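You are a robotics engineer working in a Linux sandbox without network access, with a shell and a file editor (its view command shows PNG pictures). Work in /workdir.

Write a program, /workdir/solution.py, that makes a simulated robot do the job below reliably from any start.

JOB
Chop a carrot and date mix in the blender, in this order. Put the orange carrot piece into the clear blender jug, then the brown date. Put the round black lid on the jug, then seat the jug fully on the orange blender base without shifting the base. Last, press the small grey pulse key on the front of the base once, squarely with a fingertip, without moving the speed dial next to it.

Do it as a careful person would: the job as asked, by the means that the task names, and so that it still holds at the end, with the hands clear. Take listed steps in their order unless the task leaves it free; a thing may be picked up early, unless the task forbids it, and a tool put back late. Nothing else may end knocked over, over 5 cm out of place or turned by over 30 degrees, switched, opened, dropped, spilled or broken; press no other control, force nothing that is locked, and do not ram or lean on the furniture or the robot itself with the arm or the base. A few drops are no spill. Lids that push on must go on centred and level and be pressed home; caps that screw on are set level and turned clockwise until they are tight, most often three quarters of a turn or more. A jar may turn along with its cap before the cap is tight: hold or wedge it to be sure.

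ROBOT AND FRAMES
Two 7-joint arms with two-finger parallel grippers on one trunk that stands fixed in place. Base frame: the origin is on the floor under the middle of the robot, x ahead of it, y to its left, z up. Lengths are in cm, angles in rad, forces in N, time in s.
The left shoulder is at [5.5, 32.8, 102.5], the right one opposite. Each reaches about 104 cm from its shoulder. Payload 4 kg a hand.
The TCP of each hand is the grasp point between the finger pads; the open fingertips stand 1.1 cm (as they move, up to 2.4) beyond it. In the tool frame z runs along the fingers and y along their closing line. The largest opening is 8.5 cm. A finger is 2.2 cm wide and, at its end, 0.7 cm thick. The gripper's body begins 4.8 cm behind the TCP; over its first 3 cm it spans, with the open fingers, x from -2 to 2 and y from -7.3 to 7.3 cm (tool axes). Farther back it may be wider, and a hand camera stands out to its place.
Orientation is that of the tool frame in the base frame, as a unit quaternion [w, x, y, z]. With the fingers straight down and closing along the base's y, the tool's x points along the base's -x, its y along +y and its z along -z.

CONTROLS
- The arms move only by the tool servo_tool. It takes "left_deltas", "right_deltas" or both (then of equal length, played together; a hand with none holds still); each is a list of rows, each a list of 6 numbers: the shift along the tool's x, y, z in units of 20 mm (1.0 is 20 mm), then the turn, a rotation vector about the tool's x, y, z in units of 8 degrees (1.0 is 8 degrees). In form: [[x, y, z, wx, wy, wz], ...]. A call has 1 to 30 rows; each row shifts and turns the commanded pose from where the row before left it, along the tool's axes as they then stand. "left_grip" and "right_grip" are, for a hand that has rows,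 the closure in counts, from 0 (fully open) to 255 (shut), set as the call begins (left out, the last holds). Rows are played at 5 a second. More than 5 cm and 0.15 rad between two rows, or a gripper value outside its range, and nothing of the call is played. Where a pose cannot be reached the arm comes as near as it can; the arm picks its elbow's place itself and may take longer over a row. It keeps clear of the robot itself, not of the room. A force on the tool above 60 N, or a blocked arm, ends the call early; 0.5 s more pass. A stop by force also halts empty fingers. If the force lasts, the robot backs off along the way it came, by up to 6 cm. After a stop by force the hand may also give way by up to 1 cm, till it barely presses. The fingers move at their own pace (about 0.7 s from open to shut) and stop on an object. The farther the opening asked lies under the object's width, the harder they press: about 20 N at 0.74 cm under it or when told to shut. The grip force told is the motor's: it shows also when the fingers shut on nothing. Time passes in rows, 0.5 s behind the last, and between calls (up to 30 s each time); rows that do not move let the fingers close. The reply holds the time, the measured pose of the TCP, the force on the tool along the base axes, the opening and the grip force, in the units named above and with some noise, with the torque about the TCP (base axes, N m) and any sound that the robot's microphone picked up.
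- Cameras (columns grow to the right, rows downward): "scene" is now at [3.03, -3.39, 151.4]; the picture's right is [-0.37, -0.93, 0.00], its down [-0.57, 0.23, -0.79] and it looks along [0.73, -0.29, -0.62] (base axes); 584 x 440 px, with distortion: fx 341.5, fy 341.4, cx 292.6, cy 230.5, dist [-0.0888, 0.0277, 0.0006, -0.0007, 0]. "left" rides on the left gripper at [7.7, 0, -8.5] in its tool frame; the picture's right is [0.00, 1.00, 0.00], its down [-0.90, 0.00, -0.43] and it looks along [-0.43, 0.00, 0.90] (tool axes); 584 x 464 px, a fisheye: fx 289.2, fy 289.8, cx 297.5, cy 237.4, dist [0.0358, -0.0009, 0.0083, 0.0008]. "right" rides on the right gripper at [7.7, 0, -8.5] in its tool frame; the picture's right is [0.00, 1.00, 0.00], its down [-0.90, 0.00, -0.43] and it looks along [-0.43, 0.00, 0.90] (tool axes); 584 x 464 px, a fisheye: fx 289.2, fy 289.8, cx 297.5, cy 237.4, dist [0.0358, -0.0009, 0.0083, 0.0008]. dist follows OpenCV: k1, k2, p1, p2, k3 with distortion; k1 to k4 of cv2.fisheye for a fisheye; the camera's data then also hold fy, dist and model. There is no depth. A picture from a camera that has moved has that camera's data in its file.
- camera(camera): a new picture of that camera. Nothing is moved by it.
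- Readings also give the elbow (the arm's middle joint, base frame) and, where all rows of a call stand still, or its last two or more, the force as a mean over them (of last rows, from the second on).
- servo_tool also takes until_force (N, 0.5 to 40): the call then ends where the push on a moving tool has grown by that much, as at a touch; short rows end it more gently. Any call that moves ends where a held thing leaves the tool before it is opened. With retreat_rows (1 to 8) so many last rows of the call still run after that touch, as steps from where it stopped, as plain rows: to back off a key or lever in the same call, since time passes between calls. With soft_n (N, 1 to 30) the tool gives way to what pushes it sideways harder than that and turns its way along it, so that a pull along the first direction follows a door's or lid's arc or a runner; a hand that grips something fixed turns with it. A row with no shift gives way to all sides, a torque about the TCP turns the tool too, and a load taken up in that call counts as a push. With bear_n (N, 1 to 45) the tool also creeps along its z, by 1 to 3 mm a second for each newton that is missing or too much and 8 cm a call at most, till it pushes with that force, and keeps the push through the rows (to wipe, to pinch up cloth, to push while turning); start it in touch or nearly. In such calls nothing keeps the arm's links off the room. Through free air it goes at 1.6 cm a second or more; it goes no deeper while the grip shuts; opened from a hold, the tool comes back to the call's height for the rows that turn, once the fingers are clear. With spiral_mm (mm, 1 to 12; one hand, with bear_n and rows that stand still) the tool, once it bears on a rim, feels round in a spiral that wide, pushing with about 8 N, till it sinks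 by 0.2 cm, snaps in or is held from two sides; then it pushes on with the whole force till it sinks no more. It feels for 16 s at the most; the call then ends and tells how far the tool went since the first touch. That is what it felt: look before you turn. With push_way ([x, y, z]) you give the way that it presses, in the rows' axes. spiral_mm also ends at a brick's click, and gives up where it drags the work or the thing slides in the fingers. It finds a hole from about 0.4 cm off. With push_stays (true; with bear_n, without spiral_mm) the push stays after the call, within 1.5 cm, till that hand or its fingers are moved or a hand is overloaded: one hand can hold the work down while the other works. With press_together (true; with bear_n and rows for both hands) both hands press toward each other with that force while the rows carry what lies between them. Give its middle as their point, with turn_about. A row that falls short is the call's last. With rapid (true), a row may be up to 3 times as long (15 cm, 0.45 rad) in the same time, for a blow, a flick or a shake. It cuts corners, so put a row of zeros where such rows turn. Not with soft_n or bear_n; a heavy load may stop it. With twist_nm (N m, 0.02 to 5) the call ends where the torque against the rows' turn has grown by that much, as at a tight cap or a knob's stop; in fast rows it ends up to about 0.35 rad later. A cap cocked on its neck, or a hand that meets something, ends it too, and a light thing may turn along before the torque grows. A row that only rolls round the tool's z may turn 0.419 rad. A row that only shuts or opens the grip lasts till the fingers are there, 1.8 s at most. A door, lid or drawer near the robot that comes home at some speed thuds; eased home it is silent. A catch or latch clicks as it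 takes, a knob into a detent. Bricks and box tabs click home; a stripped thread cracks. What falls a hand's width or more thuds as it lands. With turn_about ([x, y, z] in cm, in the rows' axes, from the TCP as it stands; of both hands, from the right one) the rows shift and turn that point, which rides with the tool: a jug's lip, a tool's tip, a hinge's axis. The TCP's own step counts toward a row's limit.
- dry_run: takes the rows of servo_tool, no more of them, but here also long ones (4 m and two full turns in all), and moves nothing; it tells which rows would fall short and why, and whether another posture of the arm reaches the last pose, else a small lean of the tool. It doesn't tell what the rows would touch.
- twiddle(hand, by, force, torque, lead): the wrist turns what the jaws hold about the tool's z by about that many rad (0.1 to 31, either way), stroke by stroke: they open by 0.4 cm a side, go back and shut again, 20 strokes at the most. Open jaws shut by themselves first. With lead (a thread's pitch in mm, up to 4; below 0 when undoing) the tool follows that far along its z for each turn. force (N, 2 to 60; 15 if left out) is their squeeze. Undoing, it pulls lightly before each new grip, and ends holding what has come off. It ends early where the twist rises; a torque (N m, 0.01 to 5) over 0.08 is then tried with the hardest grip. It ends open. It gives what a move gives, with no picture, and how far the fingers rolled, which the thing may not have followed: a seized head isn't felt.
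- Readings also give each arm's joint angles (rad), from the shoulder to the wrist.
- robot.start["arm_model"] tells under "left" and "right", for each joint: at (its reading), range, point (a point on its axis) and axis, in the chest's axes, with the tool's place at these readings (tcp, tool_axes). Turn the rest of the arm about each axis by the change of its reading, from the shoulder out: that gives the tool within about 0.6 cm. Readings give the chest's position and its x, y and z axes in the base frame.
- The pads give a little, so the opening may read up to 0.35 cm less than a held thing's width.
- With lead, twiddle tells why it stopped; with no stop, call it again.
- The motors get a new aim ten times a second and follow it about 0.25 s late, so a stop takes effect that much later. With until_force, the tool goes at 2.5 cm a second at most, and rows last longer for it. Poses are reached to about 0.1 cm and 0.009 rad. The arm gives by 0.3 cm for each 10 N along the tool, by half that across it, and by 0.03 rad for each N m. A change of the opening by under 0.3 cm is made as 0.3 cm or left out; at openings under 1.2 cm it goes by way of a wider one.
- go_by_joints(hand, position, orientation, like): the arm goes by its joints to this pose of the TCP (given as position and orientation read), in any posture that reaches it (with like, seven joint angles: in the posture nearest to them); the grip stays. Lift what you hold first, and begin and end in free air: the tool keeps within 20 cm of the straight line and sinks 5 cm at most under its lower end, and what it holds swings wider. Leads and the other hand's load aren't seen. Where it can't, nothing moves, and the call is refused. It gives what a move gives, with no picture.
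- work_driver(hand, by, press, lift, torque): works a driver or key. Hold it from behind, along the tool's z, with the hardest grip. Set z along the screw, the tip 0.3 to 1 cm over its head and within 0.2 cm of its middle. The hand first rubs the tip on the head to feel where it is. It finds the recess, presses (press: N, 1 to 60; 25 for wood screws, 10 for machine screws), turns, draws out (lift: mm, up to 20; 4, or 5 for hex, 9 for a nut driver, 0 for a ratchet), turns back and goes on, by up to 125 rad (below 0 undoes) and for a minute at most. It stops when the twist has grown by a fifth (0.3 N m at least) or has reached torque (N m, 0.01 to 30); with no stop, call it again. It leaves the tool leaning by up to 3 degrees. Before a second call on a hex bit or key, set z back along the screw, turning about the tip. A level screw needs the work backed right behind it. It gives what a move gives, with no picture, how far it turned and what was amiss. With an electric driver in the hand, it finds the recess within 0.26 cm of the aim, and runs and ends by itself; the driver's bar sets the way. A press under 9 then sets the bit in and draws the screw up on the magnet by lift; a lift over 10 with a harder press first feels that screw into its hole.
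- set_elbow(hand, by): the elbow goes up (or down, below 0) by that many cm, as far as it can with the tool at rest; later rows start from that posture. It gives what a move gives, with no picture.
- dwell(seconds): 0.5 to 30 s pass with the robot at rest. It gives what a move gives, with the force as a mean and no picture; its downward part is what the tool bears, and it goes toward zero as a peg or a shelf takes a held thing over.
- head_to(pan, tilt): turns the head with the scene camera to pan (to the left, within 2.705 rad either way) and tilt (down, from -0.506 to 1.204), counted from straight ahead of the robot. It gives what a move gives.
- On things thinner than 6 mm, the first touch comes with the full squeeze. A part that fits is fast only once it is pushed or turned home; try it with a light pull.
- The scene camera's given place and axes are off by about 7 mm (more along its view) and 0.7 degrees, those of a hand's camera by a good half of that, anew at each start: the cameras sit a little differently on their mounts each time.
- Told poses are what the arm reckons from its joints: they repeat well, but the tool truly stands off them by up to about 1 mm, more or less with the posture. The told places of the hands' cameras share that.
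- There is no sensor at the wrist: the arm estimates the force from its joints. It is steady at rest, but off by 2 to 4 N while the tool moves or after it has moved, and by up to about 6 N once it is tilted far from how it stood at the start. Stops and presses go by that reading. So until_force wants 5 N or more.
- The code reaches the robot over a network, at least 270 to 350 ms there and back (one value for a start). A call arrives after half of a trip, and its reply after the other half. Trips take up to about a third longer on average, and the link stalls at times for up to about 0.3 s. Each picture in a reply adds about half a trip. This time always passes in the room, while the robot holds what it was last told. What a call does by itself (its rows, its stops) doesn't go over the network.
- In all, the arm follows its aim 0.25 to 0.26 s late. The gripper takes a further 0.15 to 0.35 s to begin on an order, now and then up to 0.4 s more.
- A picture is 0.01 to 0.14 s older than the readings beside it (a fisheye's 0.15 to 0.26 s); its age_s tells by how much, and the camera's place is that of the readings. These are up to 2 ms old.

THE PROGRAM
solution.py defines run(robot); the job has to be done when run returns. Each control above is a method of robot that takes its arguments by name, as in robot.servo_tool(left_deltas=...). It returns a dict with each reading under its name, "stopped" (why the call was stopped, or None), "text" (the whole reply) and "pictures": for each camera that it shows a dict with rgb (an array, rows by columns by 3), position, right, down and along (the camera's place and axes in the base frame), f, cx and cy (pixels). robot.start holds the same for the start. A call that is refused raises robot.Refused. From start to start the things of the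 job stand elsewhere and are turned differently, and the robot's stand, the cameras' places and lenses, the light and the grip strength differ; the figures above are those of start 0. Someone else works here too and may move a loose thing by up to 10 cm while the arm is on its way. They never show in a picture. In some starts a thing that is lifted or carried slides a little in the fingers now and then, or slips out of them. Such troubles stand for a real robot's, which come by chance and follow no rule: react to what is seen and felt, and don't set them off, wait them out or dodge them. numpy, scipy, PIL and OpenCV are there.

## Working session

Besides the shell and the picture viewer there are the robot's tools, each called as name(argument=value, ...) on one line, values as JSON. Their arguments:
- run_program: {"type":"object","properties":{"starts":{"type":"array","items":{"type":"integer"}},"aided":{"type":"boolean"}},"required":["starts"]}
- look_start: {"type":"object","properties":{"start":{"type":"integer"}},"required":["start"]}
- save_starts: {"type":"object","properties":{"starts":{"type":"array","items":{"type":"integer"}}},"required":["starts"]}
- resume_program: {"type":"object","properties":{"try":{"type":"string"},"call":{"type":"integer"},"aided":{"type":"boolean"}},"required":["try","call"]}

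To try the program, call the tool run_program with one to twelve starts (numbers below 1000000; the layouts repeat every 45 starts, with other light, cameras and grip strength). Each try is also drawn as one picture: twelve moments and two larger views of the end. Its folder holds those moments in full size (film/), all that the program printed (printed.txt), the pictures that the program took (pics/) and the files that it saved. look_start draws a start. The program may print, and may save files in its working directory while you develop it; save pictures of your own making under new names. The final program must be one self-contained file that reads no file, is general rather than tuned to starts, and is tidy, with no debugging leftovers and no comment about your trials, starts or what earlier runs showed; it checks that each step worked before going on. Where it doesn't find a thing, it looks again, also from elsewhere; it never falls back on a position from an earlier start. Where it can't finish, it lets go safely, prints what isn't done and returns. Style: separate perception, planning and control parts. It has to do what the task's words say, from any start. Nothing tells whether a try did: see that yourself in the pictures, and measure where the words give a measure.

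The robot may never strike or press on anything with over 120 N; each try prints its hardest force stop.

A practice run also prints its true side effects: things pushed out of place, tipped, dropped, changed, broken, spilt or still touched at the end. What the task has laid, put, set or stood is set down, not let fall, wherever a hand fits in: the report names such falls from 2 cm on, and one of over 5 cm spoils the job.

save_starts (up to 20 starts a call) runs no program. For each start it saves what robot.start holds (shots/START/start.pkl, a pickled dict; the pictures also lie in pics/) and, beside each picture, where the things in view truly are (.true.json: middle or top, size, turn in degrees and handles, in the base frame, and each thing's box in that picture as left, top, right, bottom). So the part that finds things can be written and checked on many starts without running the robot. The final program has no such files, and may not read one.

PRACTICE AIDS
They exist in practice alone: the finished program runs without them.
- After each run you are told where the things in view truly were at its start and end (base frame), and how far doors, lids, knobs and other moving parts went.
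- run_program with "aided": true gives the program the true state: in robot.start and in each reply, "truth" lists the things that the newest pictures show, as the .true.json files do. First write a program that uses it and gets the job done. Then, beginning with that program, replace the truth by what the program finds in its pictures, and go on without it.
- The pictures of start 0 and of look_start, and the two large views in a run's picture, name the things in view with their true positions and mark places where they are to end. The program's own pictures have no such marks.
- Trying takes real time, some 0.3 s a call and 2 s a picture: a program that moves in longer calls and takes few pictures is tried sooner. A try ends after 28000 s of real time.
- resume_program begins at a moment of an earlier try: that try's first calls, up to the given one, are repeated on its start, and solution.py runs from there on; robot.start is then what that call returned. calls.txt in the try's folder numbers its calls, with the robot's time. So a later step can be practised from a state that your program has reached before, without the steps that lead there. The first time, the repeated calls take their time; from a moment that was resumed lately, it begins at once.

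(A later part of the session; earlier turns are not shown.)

```bash
cd /workdir && cat src/b4_kitchen.py src/c1_plan.py
```

```text
# ======================================================================================
# Perception: the cameras and what is known of the room
# ======================================================================================

COUNTER = 84.9


class Eyes:
    """Makes views of pictures. Pictures that show a hand's open fingers correct the place of its camera."""
    FINGER_VIEWS = 4

    def __init__(self, pictures):
        self.whites = {camera: [] for camera in pictures}
        self.errors = {camera: Pose(np.zeros(3)) for camera in pictures}
        self.finger_views = {side: [] for side in SIDES}

    def view(self, camera, picture, arms, of_load=False):
        """A view without the parts that the arms hide; their loads hide things too, unless the view is of them."""
        self.whites[camera].append(white_of(picture))
        for arm in arms:
            if arm.side == camera and arm.load is None and abs(arm.opening - FULL_OPENING) < 0.1:
                self.calibrate(camera, picture, arm.pose)
        balls = [arm.chain.balls(arm.q, hand_balls(arm.opening) if of_load else arm.hand()) for arm in arms]
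        blockers = np.vstack([np.column_stack([centres[0], radii]) for centres, radii in balls])
        return View(picture, told_camera(picture) @ self.errors[camera], np.median(self.whites[camera], 0), blockers)

    def calibrate(self, side, picture, tool):
        views = self.finger_views[side]
        if len(views) < self.FINGER_VIEWS:
            mount = views[0].camera if views else tool.inverse() @ told_camera(picture)
            views.append(View(picture, mount))
            match = find_mount_error(views, mount)
            if match.support > 0.4:
                self.errors[side] = match.pose

    def align_head(self, sightings):
        """Turn the head's camera so that it sees things where the hands' cameras saw them at the same time."""
        turns = [np.cross(unit(view.camera.local(match.pose.p)), unit(view.camera.local(near.pose.p)))
                 for (name, view, match), (same, hand_view, near) in product(sightings, repeat=2)
                 if name == same and hand_view.fisheye and not view.fisheye and norm(match.pose.p - near.pose.p) < 6]
        if turns:
            self.errors["scene"] = Pose(np.zeros(3), turn(np.median(turns, 0)))


class Kitchen:
    """The things as last seen, and the zones to keep out of, laid out from where the blender's base is found."""

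    def __init__(self):
        self.things, self.ranges = {}, {}
        self.loose = ["base", "jug", "lid", "carrot", "date"]
        self.lidded = self.handle_seen = False
        self.frame = self.worktop = self.drop = None
        self.zones = [Box(Pose(np.zeros(3)), (-200, -200, 0), (200, 200, COUNTER + 18), 2.0)]

    def lay_out(self, base):
        frame = self.frame = Pose.upright(np.r_[base.p[:2], COUNTER], base.yaw)
        self.worktop = Box(frame, (-30, -15, -5), (15, 105, 50))
        self.drop = Box(frame, (-300, -300, -90), (-28, 300, 200), 7.0)
        counter = [Box(frame, (-28, -60, -90), (30, 300, -0.5), 0.8), Box(frame, (-28, -60, -90), (30, 300, -4))]
        walls = [Box(frame, (20, -200, -90), (90, 300, 200)), Box(frame, (-300, -100, -90), (90, -47, 200))]
        cupboards = [Box(frame, (-15, 18, 68), (30, 300, 200)), Box(frame, (-300, -60, 68), (-55, -12, 200))]
        sink_and_juicer = [Box(frame, (-300, -60, -90), (-38, 13, 3), 2.5), Box(frame, (-9, 21, 0), (14, 47, 26), 3.0)]
        vessels = [Column(frame.at([x, y, 0]), radius, height) for x, y, radius, height in (
            (-50.5, -17, 9.2, 35), (-50.5, -17, 4, 43), (-71.5, -6, 12.8, 39), (-71.5, -6, 5, 49), (-88.5, -0.6, 3.6, 33),
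            (-7, -21, 8, 25), (-22.5, -39, 13, 25), (1, 30, 5, 36), (0, 58, 8, 18), (-10, 114, 17, 17))]
        self.zones = counter + walls + cupboards + sink_and_juicer + vessels

    def solids(self):
        """The things' names and shapes."""
        for name, pose in self.things.items():
            if name == "base":
                yield name, Box(pose, (-11, -9.8, 0), (9.8, 9.8, 15.5), 2.0)
                yield name, Column(pose.p, 6.5, BASE_RING[3], 2.0)
            elif name == "jug":
                yield name, Column(pose.p, 6.3, 14, 3.0)
                yield name, Column(pose.p + 14 * UP, 7.5, 11, 3.0, bore=6.9)
                yield "handle", Rod(pose.at([10, 0, 10]), pose.at([10, 0, 22]), 1.5, 3.0)
            elif name in PIECES:
                length, radius, _ = PIECES[name]
                yield name, Rod(pose.at([radius - length, 0, radius]), pose.at([length - radius, 0, radius]), radius, 1.5)
            if name == "lid" or (name == "jug" and self.lidded):
                underside = pose.p if name == "lid" else pose.at(LID_ON_JUG.p)
                yield name, Column(underside, 8.0, 3.0, 2.0)
                yield name, Column(underside, 3.0, 5.2, 2.0)

    def obstacles(self, margins):
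        """All obstacles; some things may be given other margins, and with a margin of 0 they are left out."""
        solids = [replace(solid, margin=margins.get(name, solid.margin)) for name, solid in self.solids()]
        return BODY + self.zones + [solid for solid in solids if solid.margin > 0]

    def patch(self, name, anywhere):
        if anywhere or name not in self.things:
            return Patch(self.frame.at([-8, 45, 0]), 62, self.worktop)
        last = self.things[name].p
        return Patch(last, 14, lean=0.06) if last[2] > COUNTER + 5 else Patch(np.r_[last[:2], COUNTER], 14)

    def look_alikes(self, name):
        """Balls around the other orange and brown things, and around what is in the jug."""
        shapes = {"base": (10, 14), "jug": (6, 6.5), "carrot": (1.5, 3.4)}
        return [np.r_[self.things[other].p + height * UP, radius] for other, (height, radius) in shapes.items()
                if other != name and other in self.things]

    def find(self, name, view, anywhere):
        """Look for a thing in a view, near its last place or anywhere on the counter."""
        if name == "base":
            return find_base(view, COUNTER, self.things.get(name))
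        if self.frame is None:
            return None
        patch = self.patch(name, anywhere)
        if name == "jug":
            return find_jug(view, patch, self.lidded, self.things.get(name))
        if name == "lid":
            return find_lid(view, patch)
        return find_piece(name, view.without(self.look_alikes(name)), patch)

    def spot(self, name, view, anywhere=False, wanted=True):
        """Find a thing and note its pose; an earlier sighting from nearer by holds till the thing is seen to move.

        An unsure match at a new place only counts for a piece that is wanted, since a closer look will follow."""
        match = self.find(name, view, anywhere)
        if match is None:
            return None
        last = self.things.get(name)
        if name in PIECES and last is not None and match.pose.angle_to(last) > np.pi / 2:
            match.pose = match.pose.turned(np.pi * UP, match.pose.p)
        distance = norm(match.pose.p - view.eye)
        moved = last is None or match.pose.gap_to(last, 4) > 0.6 + (max(distance, self.ranges[name]) / 60) ** 2
        if moved and not (match.sure or (wanted and name in PIECES)):
            return None
        if name == "jug":
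            self.handle_seen = match.whole or (self.handle_seen and not moved)
        if moved or distance < 1.2 * self.ranges[name]:
            if name == "base" and (last is None or (not moved and norm((last.p - self.frame.p)[:2]) < 0.1)):
                self.lay_out(match.pose)
            self.things[name], self.ranges[name] = match.pose, distance
        return match

    def take_away(self, name):
        self.loose.remove(name)
        return self.things.pop(name)

    def expect(self, name, pose):
        """Note that a thing is out of the hand, and where it should now be."""
        if name not in self.loose:
            self.loose.append(name)
        self.things[name], self.ranges[name] = Pose.upright(pose.p, 0.0 if name == "lid" else pose.yaw), 80.0


# ======================================================================================
# Planning: postures and ways for an arm
# ======================================================================================

@dataclass(eq=False)
class Option:
    """One way to do a step: tool poses that are passed in straight lines."""
    poses: list
    cost: float = 0.0


@dataclass(eq=False)
class Plan:
    """An option, the arm's postures along it, and the straight moves that lead to it (None if by the joints)."""
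    option: Option
    cost: float
    postures: np.ndarray
    lead: list = None


def sample_ways(ways):
    """Places and axes along several ways of equally many poses, step by step."""
    places = np.array([[pose.p for pose in way] for way in ways])
    axes = np.array([[pose.R for pose in way] for way in ways])
    yield places[:, 0], axes[:, 0]
    for k in range(places.shape[1] - 1):
        shift = places[:, k + 1] - places[:, k]
        spin = turn_vector(axes[:, k].transpose(0, 2, 1) @ axes[:, k + 1])
        count = int(np.ceil(max(norm(shift).max() / 3.0, norm(spin).max() / 0.17, 1)))
        for t in np.arange(1, count + 1) / count:
            yield places[:, k] + t * shift, axes[:, k] @ turn(t * spin)


class ArmPlanner:
    """Plans for one arm in posture q. The obstacles on the way to a step may differ from those within it."""

    def __init__(self, chain, q, hand, on_the_way, within):
        self.chain, self.q, self.hand = chain, q, hand
        self.on_the_way, self.within = on_the_way, within

    def gaps(self, q, obstacles):
        """The distances from each obstacle, and last from the arm's own upper part, in each posture."""
        centres, radii = self.chain.balls(q, self.hand)
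        links = len(LINK_BALLS)
        middle = centres[:, links:].mean(1)
        size = (norm(centres[0, links:] - middle[0]) + radii[links:]).max()
        gaps = []
        for obstacle in obstacles:
            if isinstance(obstacle, Drop):
                gaps.append(np.maximum(obstacle.distance(centres[:, -1]), 0))
                continue
            gap = obstacle.distance(middle) - size
            near = gap < obstacle.margin
            gap[near] = (obstacle.distance(centres[near, links:]) - radii[links:]).min(-1)
            gaps.append(np.minimum(gap, (obstacle.distance(centres[:, :links]) - radii[:links]).min(-1)))
        own = [Rod(self.chain.shoulder, end, 5.5) for end in (centres[:, 5:6], self.chain.shoulder - 30 * UP)]
        gaps.append(np.min([rod.distance(centres[:, links:]) - radii[links:] for rod in own], (0, 2)))
        return np.array(gaps).T / ([obstacle.margin for obstacle in obstacles] + [3.0])

    def follow(self, ways, which, q, obstacles, least=0.0):
        """Follow the numbered ways from these postures: which get through, at what cost, and by what postures."""
        alive, cost, tracks = np.arange(len(q)), np.zeros(len(q)), []
        gaps, slack = np.ones((len(q), len(obstacles) + 1)), np.ones(len(q))
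        for p, R in sample_ways(ways):
            if not len(alive):
                break
            moved, reached = self.chain.reach(q[alive], p[which[alive]], R[which[alive]], 4)
            jump = np.abs(moved - q[alive]).max(1)
            gaps[alive] = np.minimum(gaps[alive], self.gaps(moved, obstacles))
            slack[alive] = np.minimum(slack[alive], self.chain.slack(moved) / 0.3)
            cost[alive] += 2 * np.maximum(jump - 0.3, 0)
            q = q.copy()
            q[alive] = moved
            tracks.append(q)
            alive = alive[reached & (gaps[alive] >= least).all(1) & (jump < 0.7)]
        cost += 2 * ((1 - gaps) ** 2).sum(1) + (1 - slack) ** 2
        return alive, cost[alive], np.stack(tracks or [q], 1)[alive]

    def rate(self, options, which, q, costs, leads):
        """Plans for the numbered options, begun in these postures."""
        alive, strain, tracks = self.follow([option.poses for option in options], which, q, self.within)
        if not len(alive):
            return []
        costs = costs[alive] + strain + 0.3 * self.chain.droop(q[alive]) ** 2
        return [Plan(options[i], options[i].cost + cost, track, leads and leads[i])
                for i, cost, track in zip(which[alive], costs, tracks)]

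    def led_plans(self, options, rise):
        """Plans that reach their options in a straight line or, with a rise, up, across and down."""
        here = self.chain.pose(self.q)
        leads = [[option.poses[0]] for option in options]
        if rise is not None:
            leads = [[pose.shifted(UP * (max(here.p[2], goal.p[2]) + rise - pose.p[2])) for pose in (here, goal)] + [goal]
                     for goal, in leads]
        gaps = np.minimum(self.gaps(self.q, self.on_the_way)[0], 1)
        at_rest = 2 * ((1 - gaps) ** 2).sum() + max(1 - self.chain.slack(self.q) / 0.3, 0) ** 2
        alive, strain, tracks = self.follow([[here] + lead for lead in leads], np.arange(len(leads)),
                                            np.tile(self.q, (len(leads), 1)), self.on_the_way, np.minimum(gaps - 0.1, 0))
        q = tracks[:, -1]
        return self.rate(options, alive, q, strain - at_rest + 0.05 * norm(q - self.q) + 0.01 * (rise or 0), leads)

    def joint_plans(self, options, cost):
        """Plans that begin in any posture."""
        which = np.repeat(np.arange(len(options)), min(900 // len(options), 120))
        seeds = RANDOM.uniform([-2.8, -1.3, -2.8, 0.5, -1.6, -0.6, -2.6], [2.8, 1.3, 2.8, 2.3, 1.6, 1.9, 2.6],
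                               (len(which), 7))
        seeds[::3] = self.q + RANDOM.normal(0, 0.5, seeds[::3].shape)
        p, R = next(sample_ways([option.poses for option in options]))
        q, reached = self.chain.reach(seeds, p[which], R[which], 20)
        usable = reached & (self.chain.droop(q) < 1.5)
        which, q = which[usable], q[usable]
        return self.rate(options, which, q, cost + 0.05 * norm(q - self.q), None)

    def plans(self, options, joint_cost=0.5):
        """Plans for the options, best first; dearer options and ways are only tried while they may pay."""
        options = sorted((option for option in options if self.chain.spans(option.poses)), key=lambda o: o.cost)
        plans, best = [], np.inf
        for batch in (options[i:i + 30] for i in range(0, len(options), 30)):
            for rise in (None, 0, 8, 20):
                if best > batch[0].cost + 0.3 + 0.01 * (rise or 0):
                    plans += self.led_plans(batch, rise)
                    best = min((plan.cost for plan in plans), default=np.inf)
            if best > batch[0].cost + 0.2 + joint_cost:
                plans += self.joint_plans(batch, joint_cost)
                best = min((plan.cost for plan in plans), default=np.inf)
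        return sorted(plans, key=lambda plan: plan.cost)

    def legs_clear(self, starts, ends):
        """Whether straight joint moves keep their distance, or at least do not close in near tight ends."""
        starts, ends = np.broadcast_arrays(np.atleast_2d(starts), np.atleast_2d(ends))
        t = np.linspace(0, 1, int(np.clip(np.abs(ends - starts).max() / 0.08, 8, 40)))
        q = (starts[:, None] + t[:, None] * (ends - starts)[:, None]).reshape(-1, 7)
        wide = [replace(obstacle, margin=4.0) if obstacle not in BODY else obstacle for obstacle in self.on_the_way]
        gap = self.gaps(q, wide).reshape(len(starts), len(t), -1)
        gained = (norm(ends - starts)[:, None] * t)[..., None]
        needed = np.minimum(0.9, np.minimum(gap[:, :1] + gained, gap[:, -1:] + gained[:, ::-1]) - 0.15)
        tcp = self.chain.forward(q)[0].reshape(len(starts), -1, 3)
        line = tcp[:, :1] + t[:, None] * (tcp[:, -1:] - tcp[:, :1])
        sag = np.minimum(tcp[:, 0, 2], tcp[:, -1, 2]) - tcp[..., 2].min(1)
        return (gap >= needed).all((1, 2)) & (norm(tcp - line).max(1) < 16) & (sag < 3.5)

    def route(self, goal):
        """Postures to pass by straight joint moves, ending with the goal, or None."""
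        start = self.q
        if self.legs_clear(start, goal)[0]:
            return [goal]
        from_start, to_goal = np.empty((0, 7)), np.empty((0, 7))
        for spread in (0.25, 0.45, 0.7):
            via = start + RANDOM.random((400, 1)) * (goal - start) + RANDOM.normal(0, spread, (400, 7))
            via = via[(self.chain.slack(via) > 0.1) & (self.chain.droop(via) < 1.2)
                      & (self.gaps(via, self.on_the_way).min(1) > 1)]
            via = via[np.argsort(norm(via - start) + norm(via - goal))][:60]
            if not len(via):
                continue
            out, on = self.legs_clear(start, via), self.legs_clear(via, goal)
            if (out & on).any():
                return [via[np.argmax(out & on)], goal]
            from_start, to_goal = np.vstack([from_start, via[out]]), np.vstack([to_goal, via[on]])
            length = norm(from_start - start)[:, None] + norm(from_start[:, None] - to_goal) + norm(to_goal - goal)
            if length.size:
                a, b = np.unravel_index(np.argsort(length, axis=None)[:100], length.shape)
                joined = self.legs_clear(from_start[a], to_goal[b])
                if joined.any():
                    return [from_start[a[np.argmax(joined)]], to_goal[b[np.argmax(joined)]], goal]
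        return None

    def first_passable(self, plans):
        """The first plan that the arm can get to, and its route if that is by the joints."""
        tried = []
        for plan in plans:
            if plan.lead is not None:
                return plan, None
            if len(tried) < 4 and all(np.abs(plan.postures[0] - q).max() > 0.6 for q in tried):
                tried.append(plan.postures[0])
                route = self.route(plan.postures[0])
                if route is not None:
                    return plan, route
        return None, None


def arm_obstacles(chain, q):
    """An arm in one posture, as obstacles for the other arm."""
    joints, tool = chain.forward(q)[2][0], chain.pose(q)
    return [Rod(joints[1], joints[3], 7.5), Rod(joints[3], joints[5], 7.0),
            Rod(joints[5], tool.p, 6.0), Rod(tool.at([2, 0, -13]), tool.at([2, 0, -7]), 9.0)]
```

```bash
cd /workdir && cat src/c2_errands.py src/d_control.py
```

```text
# ======================================================================================
# Planning: the ways in which each thing can be taken and put down
# ======================================================================================

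HOOK_OPENING = 1.8
FAR_HALTS, NEAR_HALTS = [(14, 2), (11, 8), (8, 14)], [(6.5, 0)]


@dataclass(eq=False)
class Errand:
    """The options for a step, the fingers' opening in it, and the margins of the things that it comes close to."""
    options: list
    opening: float = None
    margins: dict = field(default_factory=dict)
    keep_clear: list = field(default_factory=list)


@dataclass(eq=False)
class Load:
    """A held thing: its pose in the tool frame, where it was taken from, and the opening that it keeps up."""
    name: str
    grip: Pose
    home: Pose
    width: float = 0.0

    def balls(self):
        """Balls that cover the thing, the last one in its middle."""
        if self.name in PIECES:
            length, radius, _ = PIECES[self.name]
            balls = [(side * (length - radius), 0, radius, radius) for side in (-1, 1, 0)]
        else:
            balls = [(*place[:2], 2.2, 2.0) for place in np.vstack([6.4 * ROUND[::3], 3.4 * ROUND[::6], UP])]
        if self.name == "jug":
            balls = [(x, y, z + LID_ON_JUG.p[2], r) for x, y, z, r in balls[:16:2]] + [(0, 0, 6, 5.7), (0, 0, 15, 6.6)]
        balls = np.array(balls, float)
        return np.column_stack([self.grip.at(balls[:, :3]), balls[:, 3]])


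def both_ways(*angles):
    """Angles given in degrees, each with both signs."""
    return np.unique(np.outer(angles, [1, -1])) * DEG


def all_round(step):
    return np.arange(0, 360, step) * DEG


def reach_down(axes, middle, floor, openings):
    """The tool pose with these axes that has a point between its pads and no finger corner below a floor."""
    corners = [(x, side * (opening / 2 + 0.7), fingertip(opening))
               for x in (-1.1, 1.1) for side in (-1, 1) for opening in openings]
    pose = Pose(middle + 0.9 * axes[2, 0] * axes[:, 0], axes)
    return pose.back((pose.at(corners)[:, 2].min() - floor) / axes[2, 2])


def first_lookout(chain, tool, gaze, swing):
    """Raise a hand from its start pose, so that its camera faces where the head looks."""
    wrist = tool.at(chain.wrist)
    wrist = 41 * heading(bearing(wrist) + np.clip(wrap(gaze - bearing(wrist)) / 2, -0.2, 0.2)) + wrist[2] * UP
    poses = [tool_pose(wrist, gaze + swing, pitch * DEG, roll).back(chain.wrist[2])
             for pitch in (40, 50) for roll in (0, np.pi)]
    return Errand([Option([pose], 0.1 * tool.angle_to(pose) - 0.05 * (pose.p - tool.p)[2]) for pose in poses])


def lookouts(spot, pitches, distance):
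    """Poses from which a hand's camera has a spot in free view."""
    sighted = np.array([7.7, 0, -8.5]) + distance * unit([-0.25, 0, 1])
    return Errand([Option([tool_pose(spot, yaw, pitch * DEG, roll) @ Pose(-sighted)], 0.005 * abs(pitch - pitches[0]))
                   for yaw in all_round(30) for pitch in pitches for roll in (0, np.pi)], FULL_OPENING)


def rests(chain, tool, keep_clear):
    """Poses in front of its own shoulder in which an arm can wait."""
    poses = [tool_pose(chain.shoulder + radius * heading(yaw) + rise * UP, yaw, pitch * DEG, roll).back(chain.wrist[2])
             for yaw in both_ways(0, 25, 50, 75, 100) for radius, rise in ((22, 48), (32, 42), (28, 56))
             for pitch in (90, 60) for roll in all_round(90)]
    return Errand([Option([pose], 0.005 * norm(pose.p - tool.p) + 0.1 * pose.angle_to(tool)) for pose in poses],
                  keep_clear=keep_clear)


def piece_grasps(name, piece):
    """Hover, take and lift, best from straight above and across the piece's length."""
    length, radius, height = PIECES[name]
    opening, options = 2 * np.hypot(length, radius) + 0.7, []
    for askew, flip, lean, sideways in product(both_ways(0, 20, 40, 65), (0, np.pi), both_ways(0, 12, 24, 36),
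                                               both_ways(0, 8)):
        axes = tool_pose(piece.p, piece.yaw + askew + flip, np.pi / 2 - lean).R @ turn([sideways, 0, 0])
        grasp = reach_down(axes, piece.p + height * UP, COUNTER + 0.15 * height, (opening, 2 * radius))
        cost = (askew / 0.7) ** 2 + (lean / 0.55) ** 2 / radius + (sideways / 0.2 / radius) ** 2
        options.append(Option([grasp.back(8), grasp, grasp.shifted(6 * UP)], cost))
    return Errand(options, opening, {name: 0})


def piece_releases(jug):
    """Hover over the jug, then reach into its mouth as deep as the hand fits."""
    options = []
    for yaw, lean, depth in product(all_round(30), both_ways(0, 15, 30, 45, 57), (3.5, 2, 0)):
        low = tool_pose(jug.at(UP * (JUG_WALL[1][1] - depth)) - lean * heading(yaw), yaw, np.pi / 2 - lean)
        options.append(Option([low.shifted(UP * (depth + 7.5)), low], 0.15 * (3.5 - depth) + 0.7 * lean ** 2))
    return Errand(options, None, {"jug": 1.2, "handle": 1.2})


def set_downs(load):
    """Bring a load over the place where it was taken, or over a free place near it."""
    shifts = [np.zeros(3)] + [radius * heading(yaw) for radius in (3, 7, 12) for yaw in all_round(45)]
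    return Errand([Option([load.home.shifted(shift + 3 * UP) @ load.grip.inverse()], 0.05 * norm(shift)) for shift in shifts])


def lid_entry(seated):
    """The lid's way into the jug's mouth: its near edge first, which centres it, and then level."""
    ahead = seated.R[:, 0]
    tilted = seated.turned(-10 * DEG * seated.R[:, 1], seated.at([-6.9, 0, LID_DISC[1]]))
    return [tilted.shifted(0.9 * ahead + 2.5 * UP), tilted.shifted(0.9 * ahead + 0.6 * UP),
            tilted.shifted(-0.1 * ahead + 0.3 * UP), seated.shifted(0.3 * UP)]


def lid_way(jug, home, yaw):
    """The lid's poses from a halt beside the jug, where it does not hide the jug from the hand, to its seat."""
    seated = Pose.upright(jug.at(LID_ON_JUG.p), yaw)
    over = seated.shifted(6 * UP)
    return [over.shifted(30 * unit((home.p - jug.p) * [1, 1, 0])), over] + lid_entry(seated)


def lid_grasps(lid, jug, home):
    """Hover, take the knob and lift, in such a way that the lid can then be put on."""
    options = []
    for yaw, pitch, swing in product(all_round(20), (80, 70, 60, 50), both_ways(0, 30)):
        grasp = reach_down(lid.R @ tool_pose(lid.p, yaw - lid.yaw, pitch * DEG).R, lid.at(4.4 * UP), lid.p[2] + 3.55,
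                           [2 * KNOB_RADIUS])
        in_lid = Pose.upright(lid.p, yaw).inverse() @ grasp
        way = [pose @ in_lid for pose in lid_way(jug, home, yaw + swing)]
        options.append(Option([grasp.back(8), grasp, grasp.shifted(5 * UP)] + way, 0.01 * (80 - pitch) + 0.2 * abs(swing)))
    return Errand(options, FULL_OPENING, {"lid": 0, "jug": 1.0})


def lid_placings(jug, load, home):
    in_lid = load.grip.inverse()
    return Errand([Option([pose @ in_lid for pose in lid_way(jug, home, yaw)]) for yaw in all_round(15)],
                  None, {"jug": 0, "handle": 0})


def jug_ways(jug, base):
    """The jug's poses up, across in front of the base and down onto it, and the cost of each such way."""
    seat = base.at(JUG_ON_BASE.p)
    over = seat + 4.5 * UP
    raised = np.r_[jug.p[:2], over[2]]
    for swing, bulge in product(both_ways(0, 15, 30, 50, 75), (0.2, 0.05)):
        middle = (raised + over) / 2 - bulge * norm(over - raised) * base.R[:, 0]
        yield ([Pose.upright(place, jug.yaw + share * swing)
                for place, share in ((raised, 0), (middle, 0.5), (over, 1), (seat, 1))], 0.3 * abs(swing) + 0.2 - bulge)


def hooks(jug, base, halts):
    """Pass both fingers through the handle, one over the other, such that the jug can then be seated.

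    The hand first halts at one of the given distances back and up."""
    options = []
    for side, angle, (back, up), (way, cost) in product((1, -1), (90, 82, 98, 74), halts, jug_ways(jug, base)):
        hook = tool_pose((8.1, side * 0.8, 16.1), side * angle * DEG, -4 * DEG, side * 95 * DEG)
        inside, *carried = (pose @ hook for pose in [jug] + way)
        options.append(Option([inside.back(back).shifted(up * UP), inside.back(6), inside, *carried, carried[-1].back(10)],
                              cost + ((angle - 90) / 20) ** 2 + 0.02 * up))
    return Errand(options, HOOK_OPENING, {"jug": 0, "handle": 0})


def jug_carries(tool, load, base):
    in_jug = load.grip.inverse()
    options = []
    for way, cost in jug_ways(tool @ load.grip, base):
        carried = [pose @ in_jug for pose in way]
        options.append(Option([tool] + carried, cost))
    return Errand(options, None, {"base": 0})


def jug_turnings(jug, by):
    """Pinch the handle and lead it round the standing jug."""
    options = []
    for angle, pitch in product(both_ways(0, 20, 40), (10, 25, 40, 55)):
        pinch = jug @ tool_pose((JUG_HANDLE[3][0], 0, 17), np.pi + angle, pitch * DEG).back(1.0)
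        arc = [pinch.turned(UP * by * share, jug.p) for share in (0, 0.25, 0.5, 0.75, 1)]
        if abs(angle) + pitch * DEG < 70 * DEG:
            options.append(Option([pinch.back(8)] + arc + [arc[-1].back(8)], angle ** 2 + 0.004 * pitch))
    return Errand(options, 4.0, {"jug": 0.5, "handle": 0})


def key_presses(base, distance):
    """Halt at a distance before the key, then touch it with the shut fingers, as squarely as there is room for."""
    options = []
    for yaw, pitch, roll in product(both_ways(0, 4, 8, 13, 20), np.array([0, 5, 10, 16]) * DEG, both_ways(0, 90)):
        touch = base @ tool_pose(KEY_FACE, yaw, pitch, roll).back(fingertip(0))
        options.append(Option([touch.shifted(-distance * base.R[:, 0]), touch], (np.hypot(yaw, pitch) / 0.22) ** 2))
    return Errand(options, 0.0, {"base": 0})


# ======================================================================================
# Control
# ======================================================================================

FAST, CAREFUL, SLOW = 3.0, 1.5, 0.5
TOUCH = 8.0


class Arm:
    """One arm with its gripper, what it holds, and the poses that lead it out of a tight place."""

    def __init__(self, machine, side):
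        self.machine, self.side = machine, side
        self.chain = Chain(machine.readings, side)
        self.load = None
        self.way_out = []

    def reading(self, name):
        return np.array(self.machine.readings[f"{self.side}_{name}"], float)

    @property
    def pose(self):
        return Pose(self.reading("position"), Rotation.from_quat(np.roll(self.reading("orientation"), -1)).as_matrix())

    @property
    def q(self):
        return self.reading("joint angles")

    @property
    def opening(self):
        return float(self.reading("gripper_width"))

    @property
    def force(self):
        return self.reading("ft_force")

    def hand(self, opening=None):
        """Balls that cover the hand and its load."""
        balls = hand_balls(self.opening if opening is None else opening)
        return balls if self.load is None else np.vstack([balls, self.load.balls()])

    def servo(self, poses, still=1, **more):
        """Play one row for each pose, and then some rows at rest."""
        steps = [start.inverse() @ end for start, end in zip([self.pose] + poses, poses)]
        rows = [np.r_[step.p / 2, turn_vector(step.R) / (8 * DEG)].tolist() for step in steps] + [[0.0] * 6] * still
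        reply = self.machine.call("servo_tool", **{f"{self.side}_deltas": rows}, **more)
        self.check_hold()
        return reply

    def check_hold(self):
        if self.load is not None and self.opening < 0.4 * self.load.width:
            raise Slipped(f"the {self.load.name} slipped out of the fingers")

    def set_opening(self, opening):
        counts = int(round(255 * (1 - np.clip(opening / FULL_OPENING, 0, 1))))
        self.servo([], still=7, **{f"{self.side}_grip": counts})

    def move(self, poses, step=FAST, until_force=None):
        """Pass poses in straight lines, by rows of that length. Tells whether a touch ended the move."""
        guard = {} if until_force is None else {"until_force": until_force}
        stalls = 0
        while stalls < 3:
            way = [pose for start, end in zip([self.pose] + poses, poses) for pose in start.steps_to(end, step, step / 25)]
            stopped = self.servo(way[:29], **guard)["stopped"] or ""
            if "as much as was asked" in stopped:
                return True
            if "blocked" in stopped or "force" in stopped:
                raise Trouble(f"the {self.side} arm met something")
            reached = int(np.argmin([self.pose.gap_to(pose, 10) - 0.02 * i for i, pose in enumerate(way[:29])]))
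            if len(way) <= 29 and self.pose.gap_to(way[-1], 10) < 0.35 + 0.2 * stalls:
                return False
            stalls += reached < 10
            poses = way[min(reached + 1, len(way) - 1):]
        raise Trouble(f"the {self.side} arm does not get to its aim")

    def carry(self, poses, step, until_force=None):
        """Move such that the load passes these poses."""
        return self.move([pose @ self.load.grip.inverse() for pose in poses], step, until_force)

    def swing(self, q, splits=2):
        """Go by the joints to a posture. Tells whether the arm is then in it."""
        goal = self.chain.pose(q)
        try:
            reply = self.machine.call("go_by_joints", hand=self.side, position=goal.p.tolist(), like=q.tolist(),
                                      orientation=np.roll(Rotation.from_matrix(goal.R).as_quat(), 1).tolist())
        except self.machine.robot.Refused:
            return splits > 0 and self.swing((self.q + q) / 2, splits - 1) and self.swing(q, splits - 1)
        self.check_hold()
        if reply["stopped"]:
            raise Trouble(f"the {self.side} arm was stopped on its way")
        return np.abs(self.q - q).max() < 0.3


class Machine:
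    """The robot with its newest readings, and its moves through the free room."""

    def __init__(self, robot, kitchen):
        self.robot, self.kitchen = robot, kitchen
        self.readings = dict(robot.start)
        self.clicks = 0
        self.arms = [Arm(self, side) for side in SIDES]

    def call(self, control, **arguments):
        reply = getattr(self.robot, control)(**arguments)
        self.readings.update(reply)
        self.clicks += "click" in reply["text"]
        return reply

    def picture(self, camera):
        return self.call("camera", camera=camera)["pictures"][camera]

    def face(self, spot):
        sight = spot - self.robot.start["pictures"]["scene"]["position"][2] * UP
        self.call("head_to", pan=float(bearing(sight)), tilt=float(np.arctan2(-sight[2], norm(sight[:2]))))

    def other(self, arm):
        return self.arms[arm is self.arms[0]]

    def holder(self, name):
        return next((arm for arm in self.arms if arm.load and arm.load.name == name), None)

    def free_arms(self):
        return [arm for arm in self.arms if arm.load is None]

    def planner(self, arm, errand, alone=False, over_counter=False):
        other = self.other(arm)
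        fixed = [Rod(other.chain.shoulder, other.chain.shoulder - 30 * UP, 7.0)]
        fixed += [] if alone else arm_obstacles(other.chain, other.q)
        fixed += [self.kitchen.drop] if over_counter else []
        return ArmPlanner(arm.chain, arm.q, arm.hand(errand.opening), fixed + self.kitchen.obstacles({}),
                          fixed + self.kitchen.obstacles(errand.margins) + errand.keep_clear)

    def best_arm(self, errands, arms=None):
        """The cost of the errands for the arm that suits them best, that arm and its plans."""
        best = np.inf, None, []
        for arm, extra in zip(arms or self.arms, (0, 0.3)):
            plans = []
            for errand in errands:
                if extra + sum(plan.cost for plan in plans) + 0.4 < best[0]:
                    plans += self.planner(arm, errand, alone=True).plans(errand.options)[:1]
            cost = extra + sum(plan.cost for plan in plans)
            if len(plans) == len(errands) and cost < best[0]:
                best = cost, arm, plans
        return best

    def assign(self, errands, arms=None):
        """Choose the arm for the errands, and take the other one out of its way."""
        _, arm, plans = self.best_arm(errands, arms)
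        if arm is None:
            raise OutOfReach("neither arm finds room for it")
        other = self.other(arm)
        self.arms = [arm, other]
        postures = np.vstack([plan.postures[::-4] for plan in plans] + [plan.postures[0] for plan in plans])
        swept = [solid for q in postures for solid in arm_obstacles(arm.chain, q)]
        rest = rests(other.chain, other.pose, [Group(swept, 8.0)])
        if self.planner(other, rest).gaps(other.q, rest.keep_clear)[0, 0] < 0.6:
            self.travel(other, rest)
        return arm

    def travel(self, arm, errand, joint_cost=0.5):
        """Take an arm to the beginning of the best option, and give that option's poses."""
        if errand.opening is not None and errand.opening < arm.opening - 0.3:
            arm.set_opening(errand.opening)
        loaded = over_counter = arm.load is not None
        for routes in range(6):
            planner = self.planner(arm, errand, over_counter=over_counter)
            plan, route = planner.first_passable(planner.plans(errand.options, joint_cost + routes + loaded))
            if plan is None and not over_counter:
                break
            if plan is None:
                over_counter = False
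                continue
            if route is None:
                arm.move(plan.lead, CAREFUL if loaded else FAST)
                if errand.opening is not None and errand.opening > arm.opening + 0.3:
                    arm.set_opening(errand.opening)
                return plan.option.poses
            all(arm.swing(q) for q in route)
        raise OutOfReach(f"the {arm.side} arm finds no free way")
```

```bash
cd /workdir && cat src/e_job.py
```

```text
# ======================================================================================
# The job: looking for things and closing in on them
# ======================================================================================

class Scout:
    """Moves the head and the hands to see things."""

    def __init__(self, machine, eyes):
        self.machine, self.eyes, self.kitchen = machine, eyes, machine.kitchen

    def view(self, camera, of_load=False):
        return self.eyes.view(camera, self.machine.picture(camera), self.machine.arms, of_load)

    def look(self, camera, name, anywhere=False):
        """Note where the things in a new picture are, and give the match of the named one."""
        view = self.view(camera)
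        return {other: self.kitchen.spot(other, view, anywhere and other == name, other == name)
                for other in self.kitchen.loose}[name]

    def aim_hand(self, spot, pitches, distance=34):
        errand = lookouts(spot, pitches, distance)
        arm = self.machine.assign([errand], self.machine.free_arms())
        self.machine.travel(arm, errand)
        return arm

    def check_unmoved(self, name, camera):
        before = self.kitchen.things[name]
        self.kitchen.spot(name, self.view(camera))
        if norm(self.kitchen.things[name].p - before.p) > 1.2:
            raise Missed(f"the {name} has been moved")

    def side_looks(self, spot, finder):
        """Yields what a finder makes of looks at a spot from several sides."""
        for pitches, distance in (((25, 35, 15), 38), ((40, 50), 42), ((12, 20, 30), 46)):
            with suppress(OutOfReach):
                if found := finder(self.view(self.aim_hand(spot, pitches, distance).side)):
                    yield found

    def first_views(self):
        """Sets of views for as long as the room is unknown: from the start, then with a hand raised."""
        start = self.machine.robot.start
        yield [self.eyes.view(camera, picture, self.machine.arms) for camera, picture in start["pictures"].items()]
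        gaze = start["head pan, tilt"][0]
        arms = sorted(self.machine.arms, key=lambda arm: abs(wrap(bearing(arm.pose.p) - gaze)))
        for swing, arm in product((0, -35 * DEG, 35 * DEG), arms):
            with suppress(OutOfReach):
                self.machine.travel(arm, first_lookout(arm.chain, arm.pose, gaze, swing))
            self.machine.face(80 * heading(gaze + swing) + COUNTER * UP)
            yield [self.view("scene"), self.view(arm.side)]

    def survey(self):
        """Find the blender's base, and with it the counter and what else shows on it."""
        seen = []
        for views in self.first_views():
            seen += views
            if any([self.kitchen.spot("base", view) for view in views]):
                sightings = [(name, view, self.kitchen.spot(name, view, wanted=False))
                             for name, view in product(self.kitchen.loose, seen[::-1])]
                self.eyes.align_head([sighting for sighting in sightings if sighting[2]])
                return self.machine.face(self.kitchen.frame.at([-14, 35, 10]))
        raise Trouble("the blender was not found")

    def sightings(self, name, whole=False):
        """Yields whenever the kitchen has a likely place for a thing: its last one, then after ever wider looks."""
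        def knows():
            return name in self.kitchen.things and (self.kitchen.handle_seen or not whole)

        if knows():
            yield
        if self.look("scene", name, anywhere=True) and knows():
            yield
        spots = [self.kitchen.frame.at([-14, y, 3]) for y in (65, 35, 90, 5)]
        if name in self.kitchen.things:
            last = self.kitchen.things[name].p
            spots = [last + (10 if name in ("jug", "base") else 0) * UP] + sorted(spots, key=lambda spot: norm(spot - last))
        for pitches, spot in product(((70, 50), (30, 15)), spots):
            with suppress(OutOfReach):
                arm = self.aim_hand(spot, pitches)
                if any(self.look(camera, name, spot is not spots[0] or name not in self.kitchen.things) and knows()
                       for camera in (arm.side, "scene")):
                    yield

    def locate(self, name, whole=False):
        for _ in self.sightings(name, whole):
            return self.kitchen.things[name]
        raise Trouble(f"the {name} was not found")

    def close_in(self, name, stages, arms=None, later=(), whole=False):
        """Bring a hand up to a thing in stages, each ending when a look shows the thing where it was planned for.

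        A stage makes an errand of the thing's pose. Gives the arm and the last stage's poses, set right by that look."""
        for _ in islice(self.sightings(name, whole), 3):
            arm, stage, thing = None, 0, self.kitchen.things[name]
            for _ in range(8):
                errand = stages[stage](thing)
                arm, joint_cost = (arm, 2.0) if arm else (self.machine.assign([errand, *later], arms), 0.5)
                poses = self.machine.travel(arm, errand, joint_cost)
                match = self.look(arm.side, name)
                if match is None or (whole and not match.whole):
                    break
                change, miss = match.pose @ thing.inverse(), match.pose.gap_to(thing, 4)
                thing = self.kitchen.things[name] = match.pose
                if miss < 1.2 and stage == len(stages) - 1:
                    return arm, [change @ pose for pose in poses]
                arm, stage = (arm, min(stage + 1, len(stages) - 1)) if miss < 4 else (None, 0)
        raise Trouble(f"the {name} was not found")


# ======================================================================================
# The job: its steps
# ======================================================================================

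def sits_in(pose, seat, play):
    """Whether a thing is level and down in its seat, within that sideways play."""
    offset = pose.p - seat.p
    return norm(offset[:2]) < play and offset[2] < 0.5 and pose.tilt < 3.5 * DEG


class Cook:
    """Does the steps of the job; each one checks its outcome and raises Trouble if it has not worked."""

    def __init__(self, robot):
        self.kitchen = Kitchen()
        self.machine = Machine(robot, self.kitchen)
        self.scout = Scout(self.machine, Eyes(robot.start["pictures"]))
        self.things = self.kitchen.things
        self.lid_home = None
        self.lid_press = 12.0
        self.key_touched = False

    def attempt(self, step, tries):
        """Do a step, and do it again from a safe state if it fails."""
        for left in reversed(range(tries)):
            try:
                return step()
            except (Trouble, self.machine.robot.Refused) as trouble:
                print(f"Trouble: {trouble}.")
                self.make_safe(keep_load=left and isinstance(trouble, Missed))
                if not left or self.key_touched:
                    raise

    def make_safe(self, keep_load):
        """Take the hands out of tight places, and put back what they hold."""
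        for arm, action in product(self.machine.arms, [self.back_out] if keep_load else [self.back_out, self.put_back]):
            try:
                action(arm)
            except Slipped:
                self.note_loss(arm)
            except (Trouble, self.machine.robot.Refused) as trouble:
                print(f"Trouble: {trouble}.")

    def back_out(self, arm):
        way, arm.way_out = arm.way_out, []
        if way:
            arm.move(way, CAREFUL)

    def note_loss(self, arm):
        load, arm.load = arm.load, None
        self.kitchen.expect(load.name, Pose(np.r_[arm.pose.p[:2], COUNTER]))

    def put_back(self, arm):
        load = arm.load
        if load is None:
            return
        arm.check_hold()
        if load.name == "jug":
            over = load.home.shifted(3 * UP) @ load.grip.inverse()
            arm.move([over.shifted(UP * max(arm.pose.p[2] - over.p[2], 0)), over], CAREFUL)
        else:
            over, = self.machine.travel(arm, set_downs(load))
        arm.move([over.shifted(-3.2 * UP)], SLOW / 2, 1.7 * TOUCH)
        self.kitchen.expect(load.name, arm.pose @ load.grip)
        self.let_go(arm, HOOK_OPENING if load.name == "jug" else arm.opening + 2, [arm.pose.back(10)])

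    def let_go(self, arm, opening, way_out):
        arm.load, arm.way_out = None, way_out
        arm.set_opening(opening)
        self.back_out(arm)

    def pinch(self, arm, name, poses, widths):
        """Go down on a thing, shut the fingers on it and lift it."""
        hover, grasp, lifted = poses[:3]
        arm.way_out, opening = [hover], arm.opening
        if arm.move([grasp.back(5), grasp], SLOW, TOUCH):
            if norm(arm.pose.p - grasp.p) > 0.5:
                raise Trouble(f"a finger met something on the way to the {name}")
            arm.move([arm.pose.shifted(0.3 * UP)], SLOW)
        arm.set_opening(0)
        if not widths[0] < arm.opening < widths[1]:
            arm.set_opening(opening)
            raise Trouble(f"the fingers missed the {name}")
        thing = self.kitchen.take_away(name)
        if name == "lid":
            thing = thing.turned(thing.R[:, 2] * (bearing(grasp.R[:, 0]) - thing.yaw), thing.p)
        grip = arm.pose.inverse() @ thing
        home = Pose.upright(thing.p if thing.p[2] < COUNTER + 5 else self.lid_home.p, thing.yaw)
        arm.load, arm.way_out = Load(name, Pose(grip.p * [1, 0, 1], grip.R), home, arm.opening), [lifted]
        self.back_out(arm)
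        return arm

    def regrip(self, arm, finder):
        """See how the held thing now lies in the hand."""
        view = self.scout.view(arm.side, of_load=True)
        match = finder(view, arm.pose @ arm.load.grip)
        if match is None or match.pose.tilt > 20 * DEG:
            raise Trouble(f"the {arm.load.name} does not lie right in the hand")
        arm.load.grip = arm.pose.inverse() @ match.pose
        return view

    def take_piece(self, name):
        length, radius, _ = PIECES[name]
        later = [piece_releases(self.scout.locate("jug"))]
        arm, poses = self.scout.close_in(name, [partial(piece_grasps, name)], later=later)
        return self.pinch(arm, name, poses, (1.15 * radius, 2 * length + 1))

    def put_in(self, name):
        """Put the carrot or the date into the jug."""
        arm = self.machine.holder(name) or self.take_piece(name)
        try:
            _, (hover, low) = self.scout.close_in("jug", [piece_releases], [arm])
            arm.way_out = [hover]
            if arm.move([hover.shifted(-2 * UP), low], SLOW, TOUCH):
                raise Missed("the hand met the jug")
            self.scout.check_unmoved("jug", arm.side)
        except Slipped:
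            if norm((arm.pose.p - self.things["jug"].p)[:2]) > 12:
                raise
        self.note_loss(arm)
        self.let_go(arm, arm.opening + 1.5, arm.way_out)
        self.check_in_jug(arm, name)

    def check_in_jug(self, arm, name):
        """A piece is in the jug if it is seen there, or if it left the hand in the mouth and is not seen outside."""
        jug = self.things["jug"]
        if not find_in_jug(name, self.scout.view(arm.side), jug):
            for camera in (arm.side, "scene"):
                self.kitchen.spot(name, self.scout.view(camera), anywhere=True, wanted=False)
            if norm((self.things[name].p - jug.p)[:2]) > JUG_FLOOR_RADIUS:
                raise Trouble(f"the {name} is not in the jug")
        self.kitchen.take_away(name)

    def take_lid(self):
        jug = self.scout.locate("jug")
        self.lid_home = self.lid_home or self.scout.locate("lid")
        arm, poses = self.scout.close_in("lid", [lambda lid: lid_grasps(lid, jug, self.lid_home)])
        return self.pinch(arm, "lid", poses, (2 * KNOB_RADIUS - 0.8, 2 * KNOB_RADIUS + 0.6))

    def put_lid_on(self):
        arm = self.machine.holder("lid") or self.take_lid()
        _, (_, over, *_) = self.scout.close_in("jug", [lambda jug: lid_placings(jug, arm.load, self.lid_home)], [arm])
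        seated = Pose.upright(self.things["jug"].at(LID_ON_JUG.p), (over @ arm.load.grip).yaw)
        first, *entry = lid_entry(seated)
        arm.move([over], CAREFUL)
        self.regrip(arm, find_held_lid)
        arm.way_out = [over]
        arm.carry([first], SLOW)
        self.scout.check_unmoved("jug", "scene")
        self.regrip(arm, find_held_lid)
        arm.way_out = [arm.pose, over]
        if arm.carry([first] + entry, SLOW / 2, TOUCH):
            raise Missed("the lid met the jug's rim")
        if not arm.carry([seated.shifted(-2 * UP)], SLOW / 4, self.lid_press):
            raise Missed("the lid has not come to bear on the jug")
        self.kitchen.lidded = True
        self.let_go(arm, FULL_OPENING, [arm.pose.back(8)])
        self.check_lid()

    def check_lid(self):
        jug, lid = self.things["jug"], None
        for jug, lid in islice(self.scout.side_looks(jug.at(14 * UP), partial(find_lid_on_jug, jug=jug)), 2):
            self.kitchen.expect("jug", jug)
            if sits_in(lid, jug @ LID_ON_JUG, 0.8):
                return
        self.kitchen.lidded = False
        self.kitchen.expect("lid", lid or jug @ LID_ON_JUG)
        self.lid_press = min(self.lid_press + 14, 40)
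        raise Trouble("the lid is not home")

    def present_handle(self):
        """Turn the standing jug till a hand can carry it by its handle."""
        def cost(by):
            return self.machine.best_arm([hooks(jug.turned(UP * by, jug.p), self.things["base"], FAR_HALTS)])[0]

        for _ in range(4):
            jug = self.scout.locate("jug", whole=True)
            costs = {0: cost(0) - 0.7}
            for by in sorted(both_ways(25, 45, 65, 90, 130, 170), key=abs):
                if min(costs.values()) > 1.3 + 0.3 * abs(by):
                    costs[by] = cost(by) + 0.3 * abs(by)
            by = np.clip(min(costs, key=costs.get), -65 * DEG, 65 * DEG)
            if by == 0:
                return
            arm, (halt, pinch, *arc, away) = self.scout.close_in("jug", [lambda jug: jug_turnings(jug, by)], whole=True)
            arm.way_out = [halt]
            if arm.move([pinch.back(5), pinch], SLOW, TOUCH):
                raise Trouble("a finger met the jug")
            arm.set_opening(0)
            try:
                if arm.opening < HANDLE_RADIUS:
                    raise Trouble("the fingers missed the jug's handle")
                arm.move(arc, SLOW)
            finally:
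                self.let_go(arm, 4.0, [arm.pose.back(8)])
            self.kitchen.expect("jug", self.things["jug"].turned(UP * by, self.things["jug"].p))
            self.scout.look(arm.side, "jug")

    def hook_jug(self):
        """Pass the fingers through the handle, spread them and lift the jug a little."""
        stages = [lambda jug, halts=halts: hooks(jug, self.things["base"], halts) for halts in (FAR_HALTS, NEAR_HALTS)]
        arm, (_, before, inside, *_) = self.scout.close_in("jug", stages, whole=True)
        arm.way_out = [before]
        if arm.move([inside.back(5), inside], SLOW, TOUCH):
            raise Trouble("a finger met the jug")
        home = self.kitchen.take_away("jug")
        arm.load, arm.way_out = Load("jug", inside.inverse() @ home.shifted(-0.3 * UP), home), []
        arm.set_opening(FULL_OPENING)
        arm.move([inside.shifted(2.0 * UP)], SLOW / 2)
        self.kitchen.spot("base", self.regrip(arm, find_hooked_jug))
        if (arm.pose @ arm.load.grip).p[2] < home.p[2] + 0.7:
            raise Trouble("the jug does not hang on the fingers")
        return arm

    def seat_jug(self):
        self.present_handle()
        arm = self.hook_jug()
        errand = jug_carries(arm.pose, arm.load, self.things["base"])
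        plans = self.machine.planner(arm, errand).plans(errand.options, joint_cost=np.inf)
        if not plans:
            raise OutOfReach("there is no free way for the jug")
        _, raised, middle, over, _ = plans[0].option.poses
        arm.move([raised, middle, over], CAREFUL)
        arm.way_out = [over, middle, raised]
        self.scout.check_unmoved("base", "scene")
        self.lower_jug(arm, Pose.upright(self.things["base"].at(JUG_ON_BASE.p), (over @ arm.load.grip).yaw))
        self.kitchen.expect("jug", arm.pose @ arm.load.grip)
        self.let_go(arm, HOOK_OPENING, [arm.pose.back(10)])
        self.check_jug()

    def lower_jug(self, arm, seat):
        """Lower the jug into the base's ring; where it lands on the ring, try again a little aside."""
        for aside in [np.zeros(3), *0.7 * heading(all_round(90))]:
            for _ in range(2):
                self.regrip(arm, find_hooked_jug)
                arm.carry([seat.shifted(aside + 2.5 * UP)], SLOW)
            arm.carry([seat.shifted(aside - 0.3 * UP)], SLOW / 2, 1.7 * TOUCH)
            self.regrip(arm, find_hooked_jug)
            if sits_in(arm.pose @ arm.load.grip, seat, 2.0):
                return
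            arm.move([arm.pose.shifted(2.8 * UP)], SLOW)
        raise Trouble("the jug does not go down into the base")

    def check_jug(self):
        finder = partial(find_jug_on_base, jug=self.things["jug"], base=self.things["base"])
        for base, jug in islice(self.scout.side_looks(self.things["jug"].at(6 * UP), finder), 2):
            self.kitchen.expect("jug", jug)
            if sits_in(jug, base @ JUG_ON_BASE, 1.1):
                return
        raise Trouble("the jug is not seated")

    def pulse(self):
        """Press the key: in small steps, since the base slides easily, and only till it clicks."""
        stages = [partial(key_presses, distance=distance) for distance in (7, 2.5)]
        arm, (halt, touch) = self.scout.close_in("base", stages)
        inward, clicks = self.things["base"].R[:, 0], self.machine.clicks
        arm.way_out = [halt, touch.shifted(-7 * inward)]
        arm.move([touch.shifted(-1.2 * inward), touch.shifted(-0.45 * inward)], SLOW / 2)
        arm.servo([], still=3)
        free = arm.force
        while not self.key_touched and (arm.pose.p - touch.p) @ inward < 0.9:
            arm.servo([arm.pose.shifted(0.12 * inward)], still=2)
            self.key_touched = self.machine.clicks > clicks or (free - arm.force) @ inward > TOUCH
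        if self.machine.clicks == clicks:
            raise Trouble("the key did not click")
        arm.servo([arm.pose.shifted(depth * inward) for depth in (0.1, 0.1, 0.1, -0.4, -1.2)])
        self.back_out(arm)

    def stand_back(self):
        arm = self.machine.arms[0]
        with suppress(OutOfReach):
            self.machine.travel(arm, lookouts(self.things["jug"].p, (20, 35, 5), 42))


def run(robot):
    cook = Cook(robot)
    steps = [("find the blender", cook.scout.survey, 1),
             ("put the carrot into the jug", partial(cook.put_in, "carrot"), 5),
             ("put the date into the jug", partial(cook.put_in, "date"), 5),
             ("put the lid on", cook.put_lid_on, 5),
             ("seat the jug on the base", cook.seat_jug, 4),
             ("press the pulse key", cook.pulse, 3),
             ("take the hand away", cook.stand_back, 1)]
    for number, (_, step, tries) in enumerate(steps):
        try:
            cook.attempt(step, tries)
        except (Trouble, robot.Refused):
            print("Not done: " + "; ".join(what for what, _, _ in steps[number:]) + ".")
            return
    print("Done.")
```

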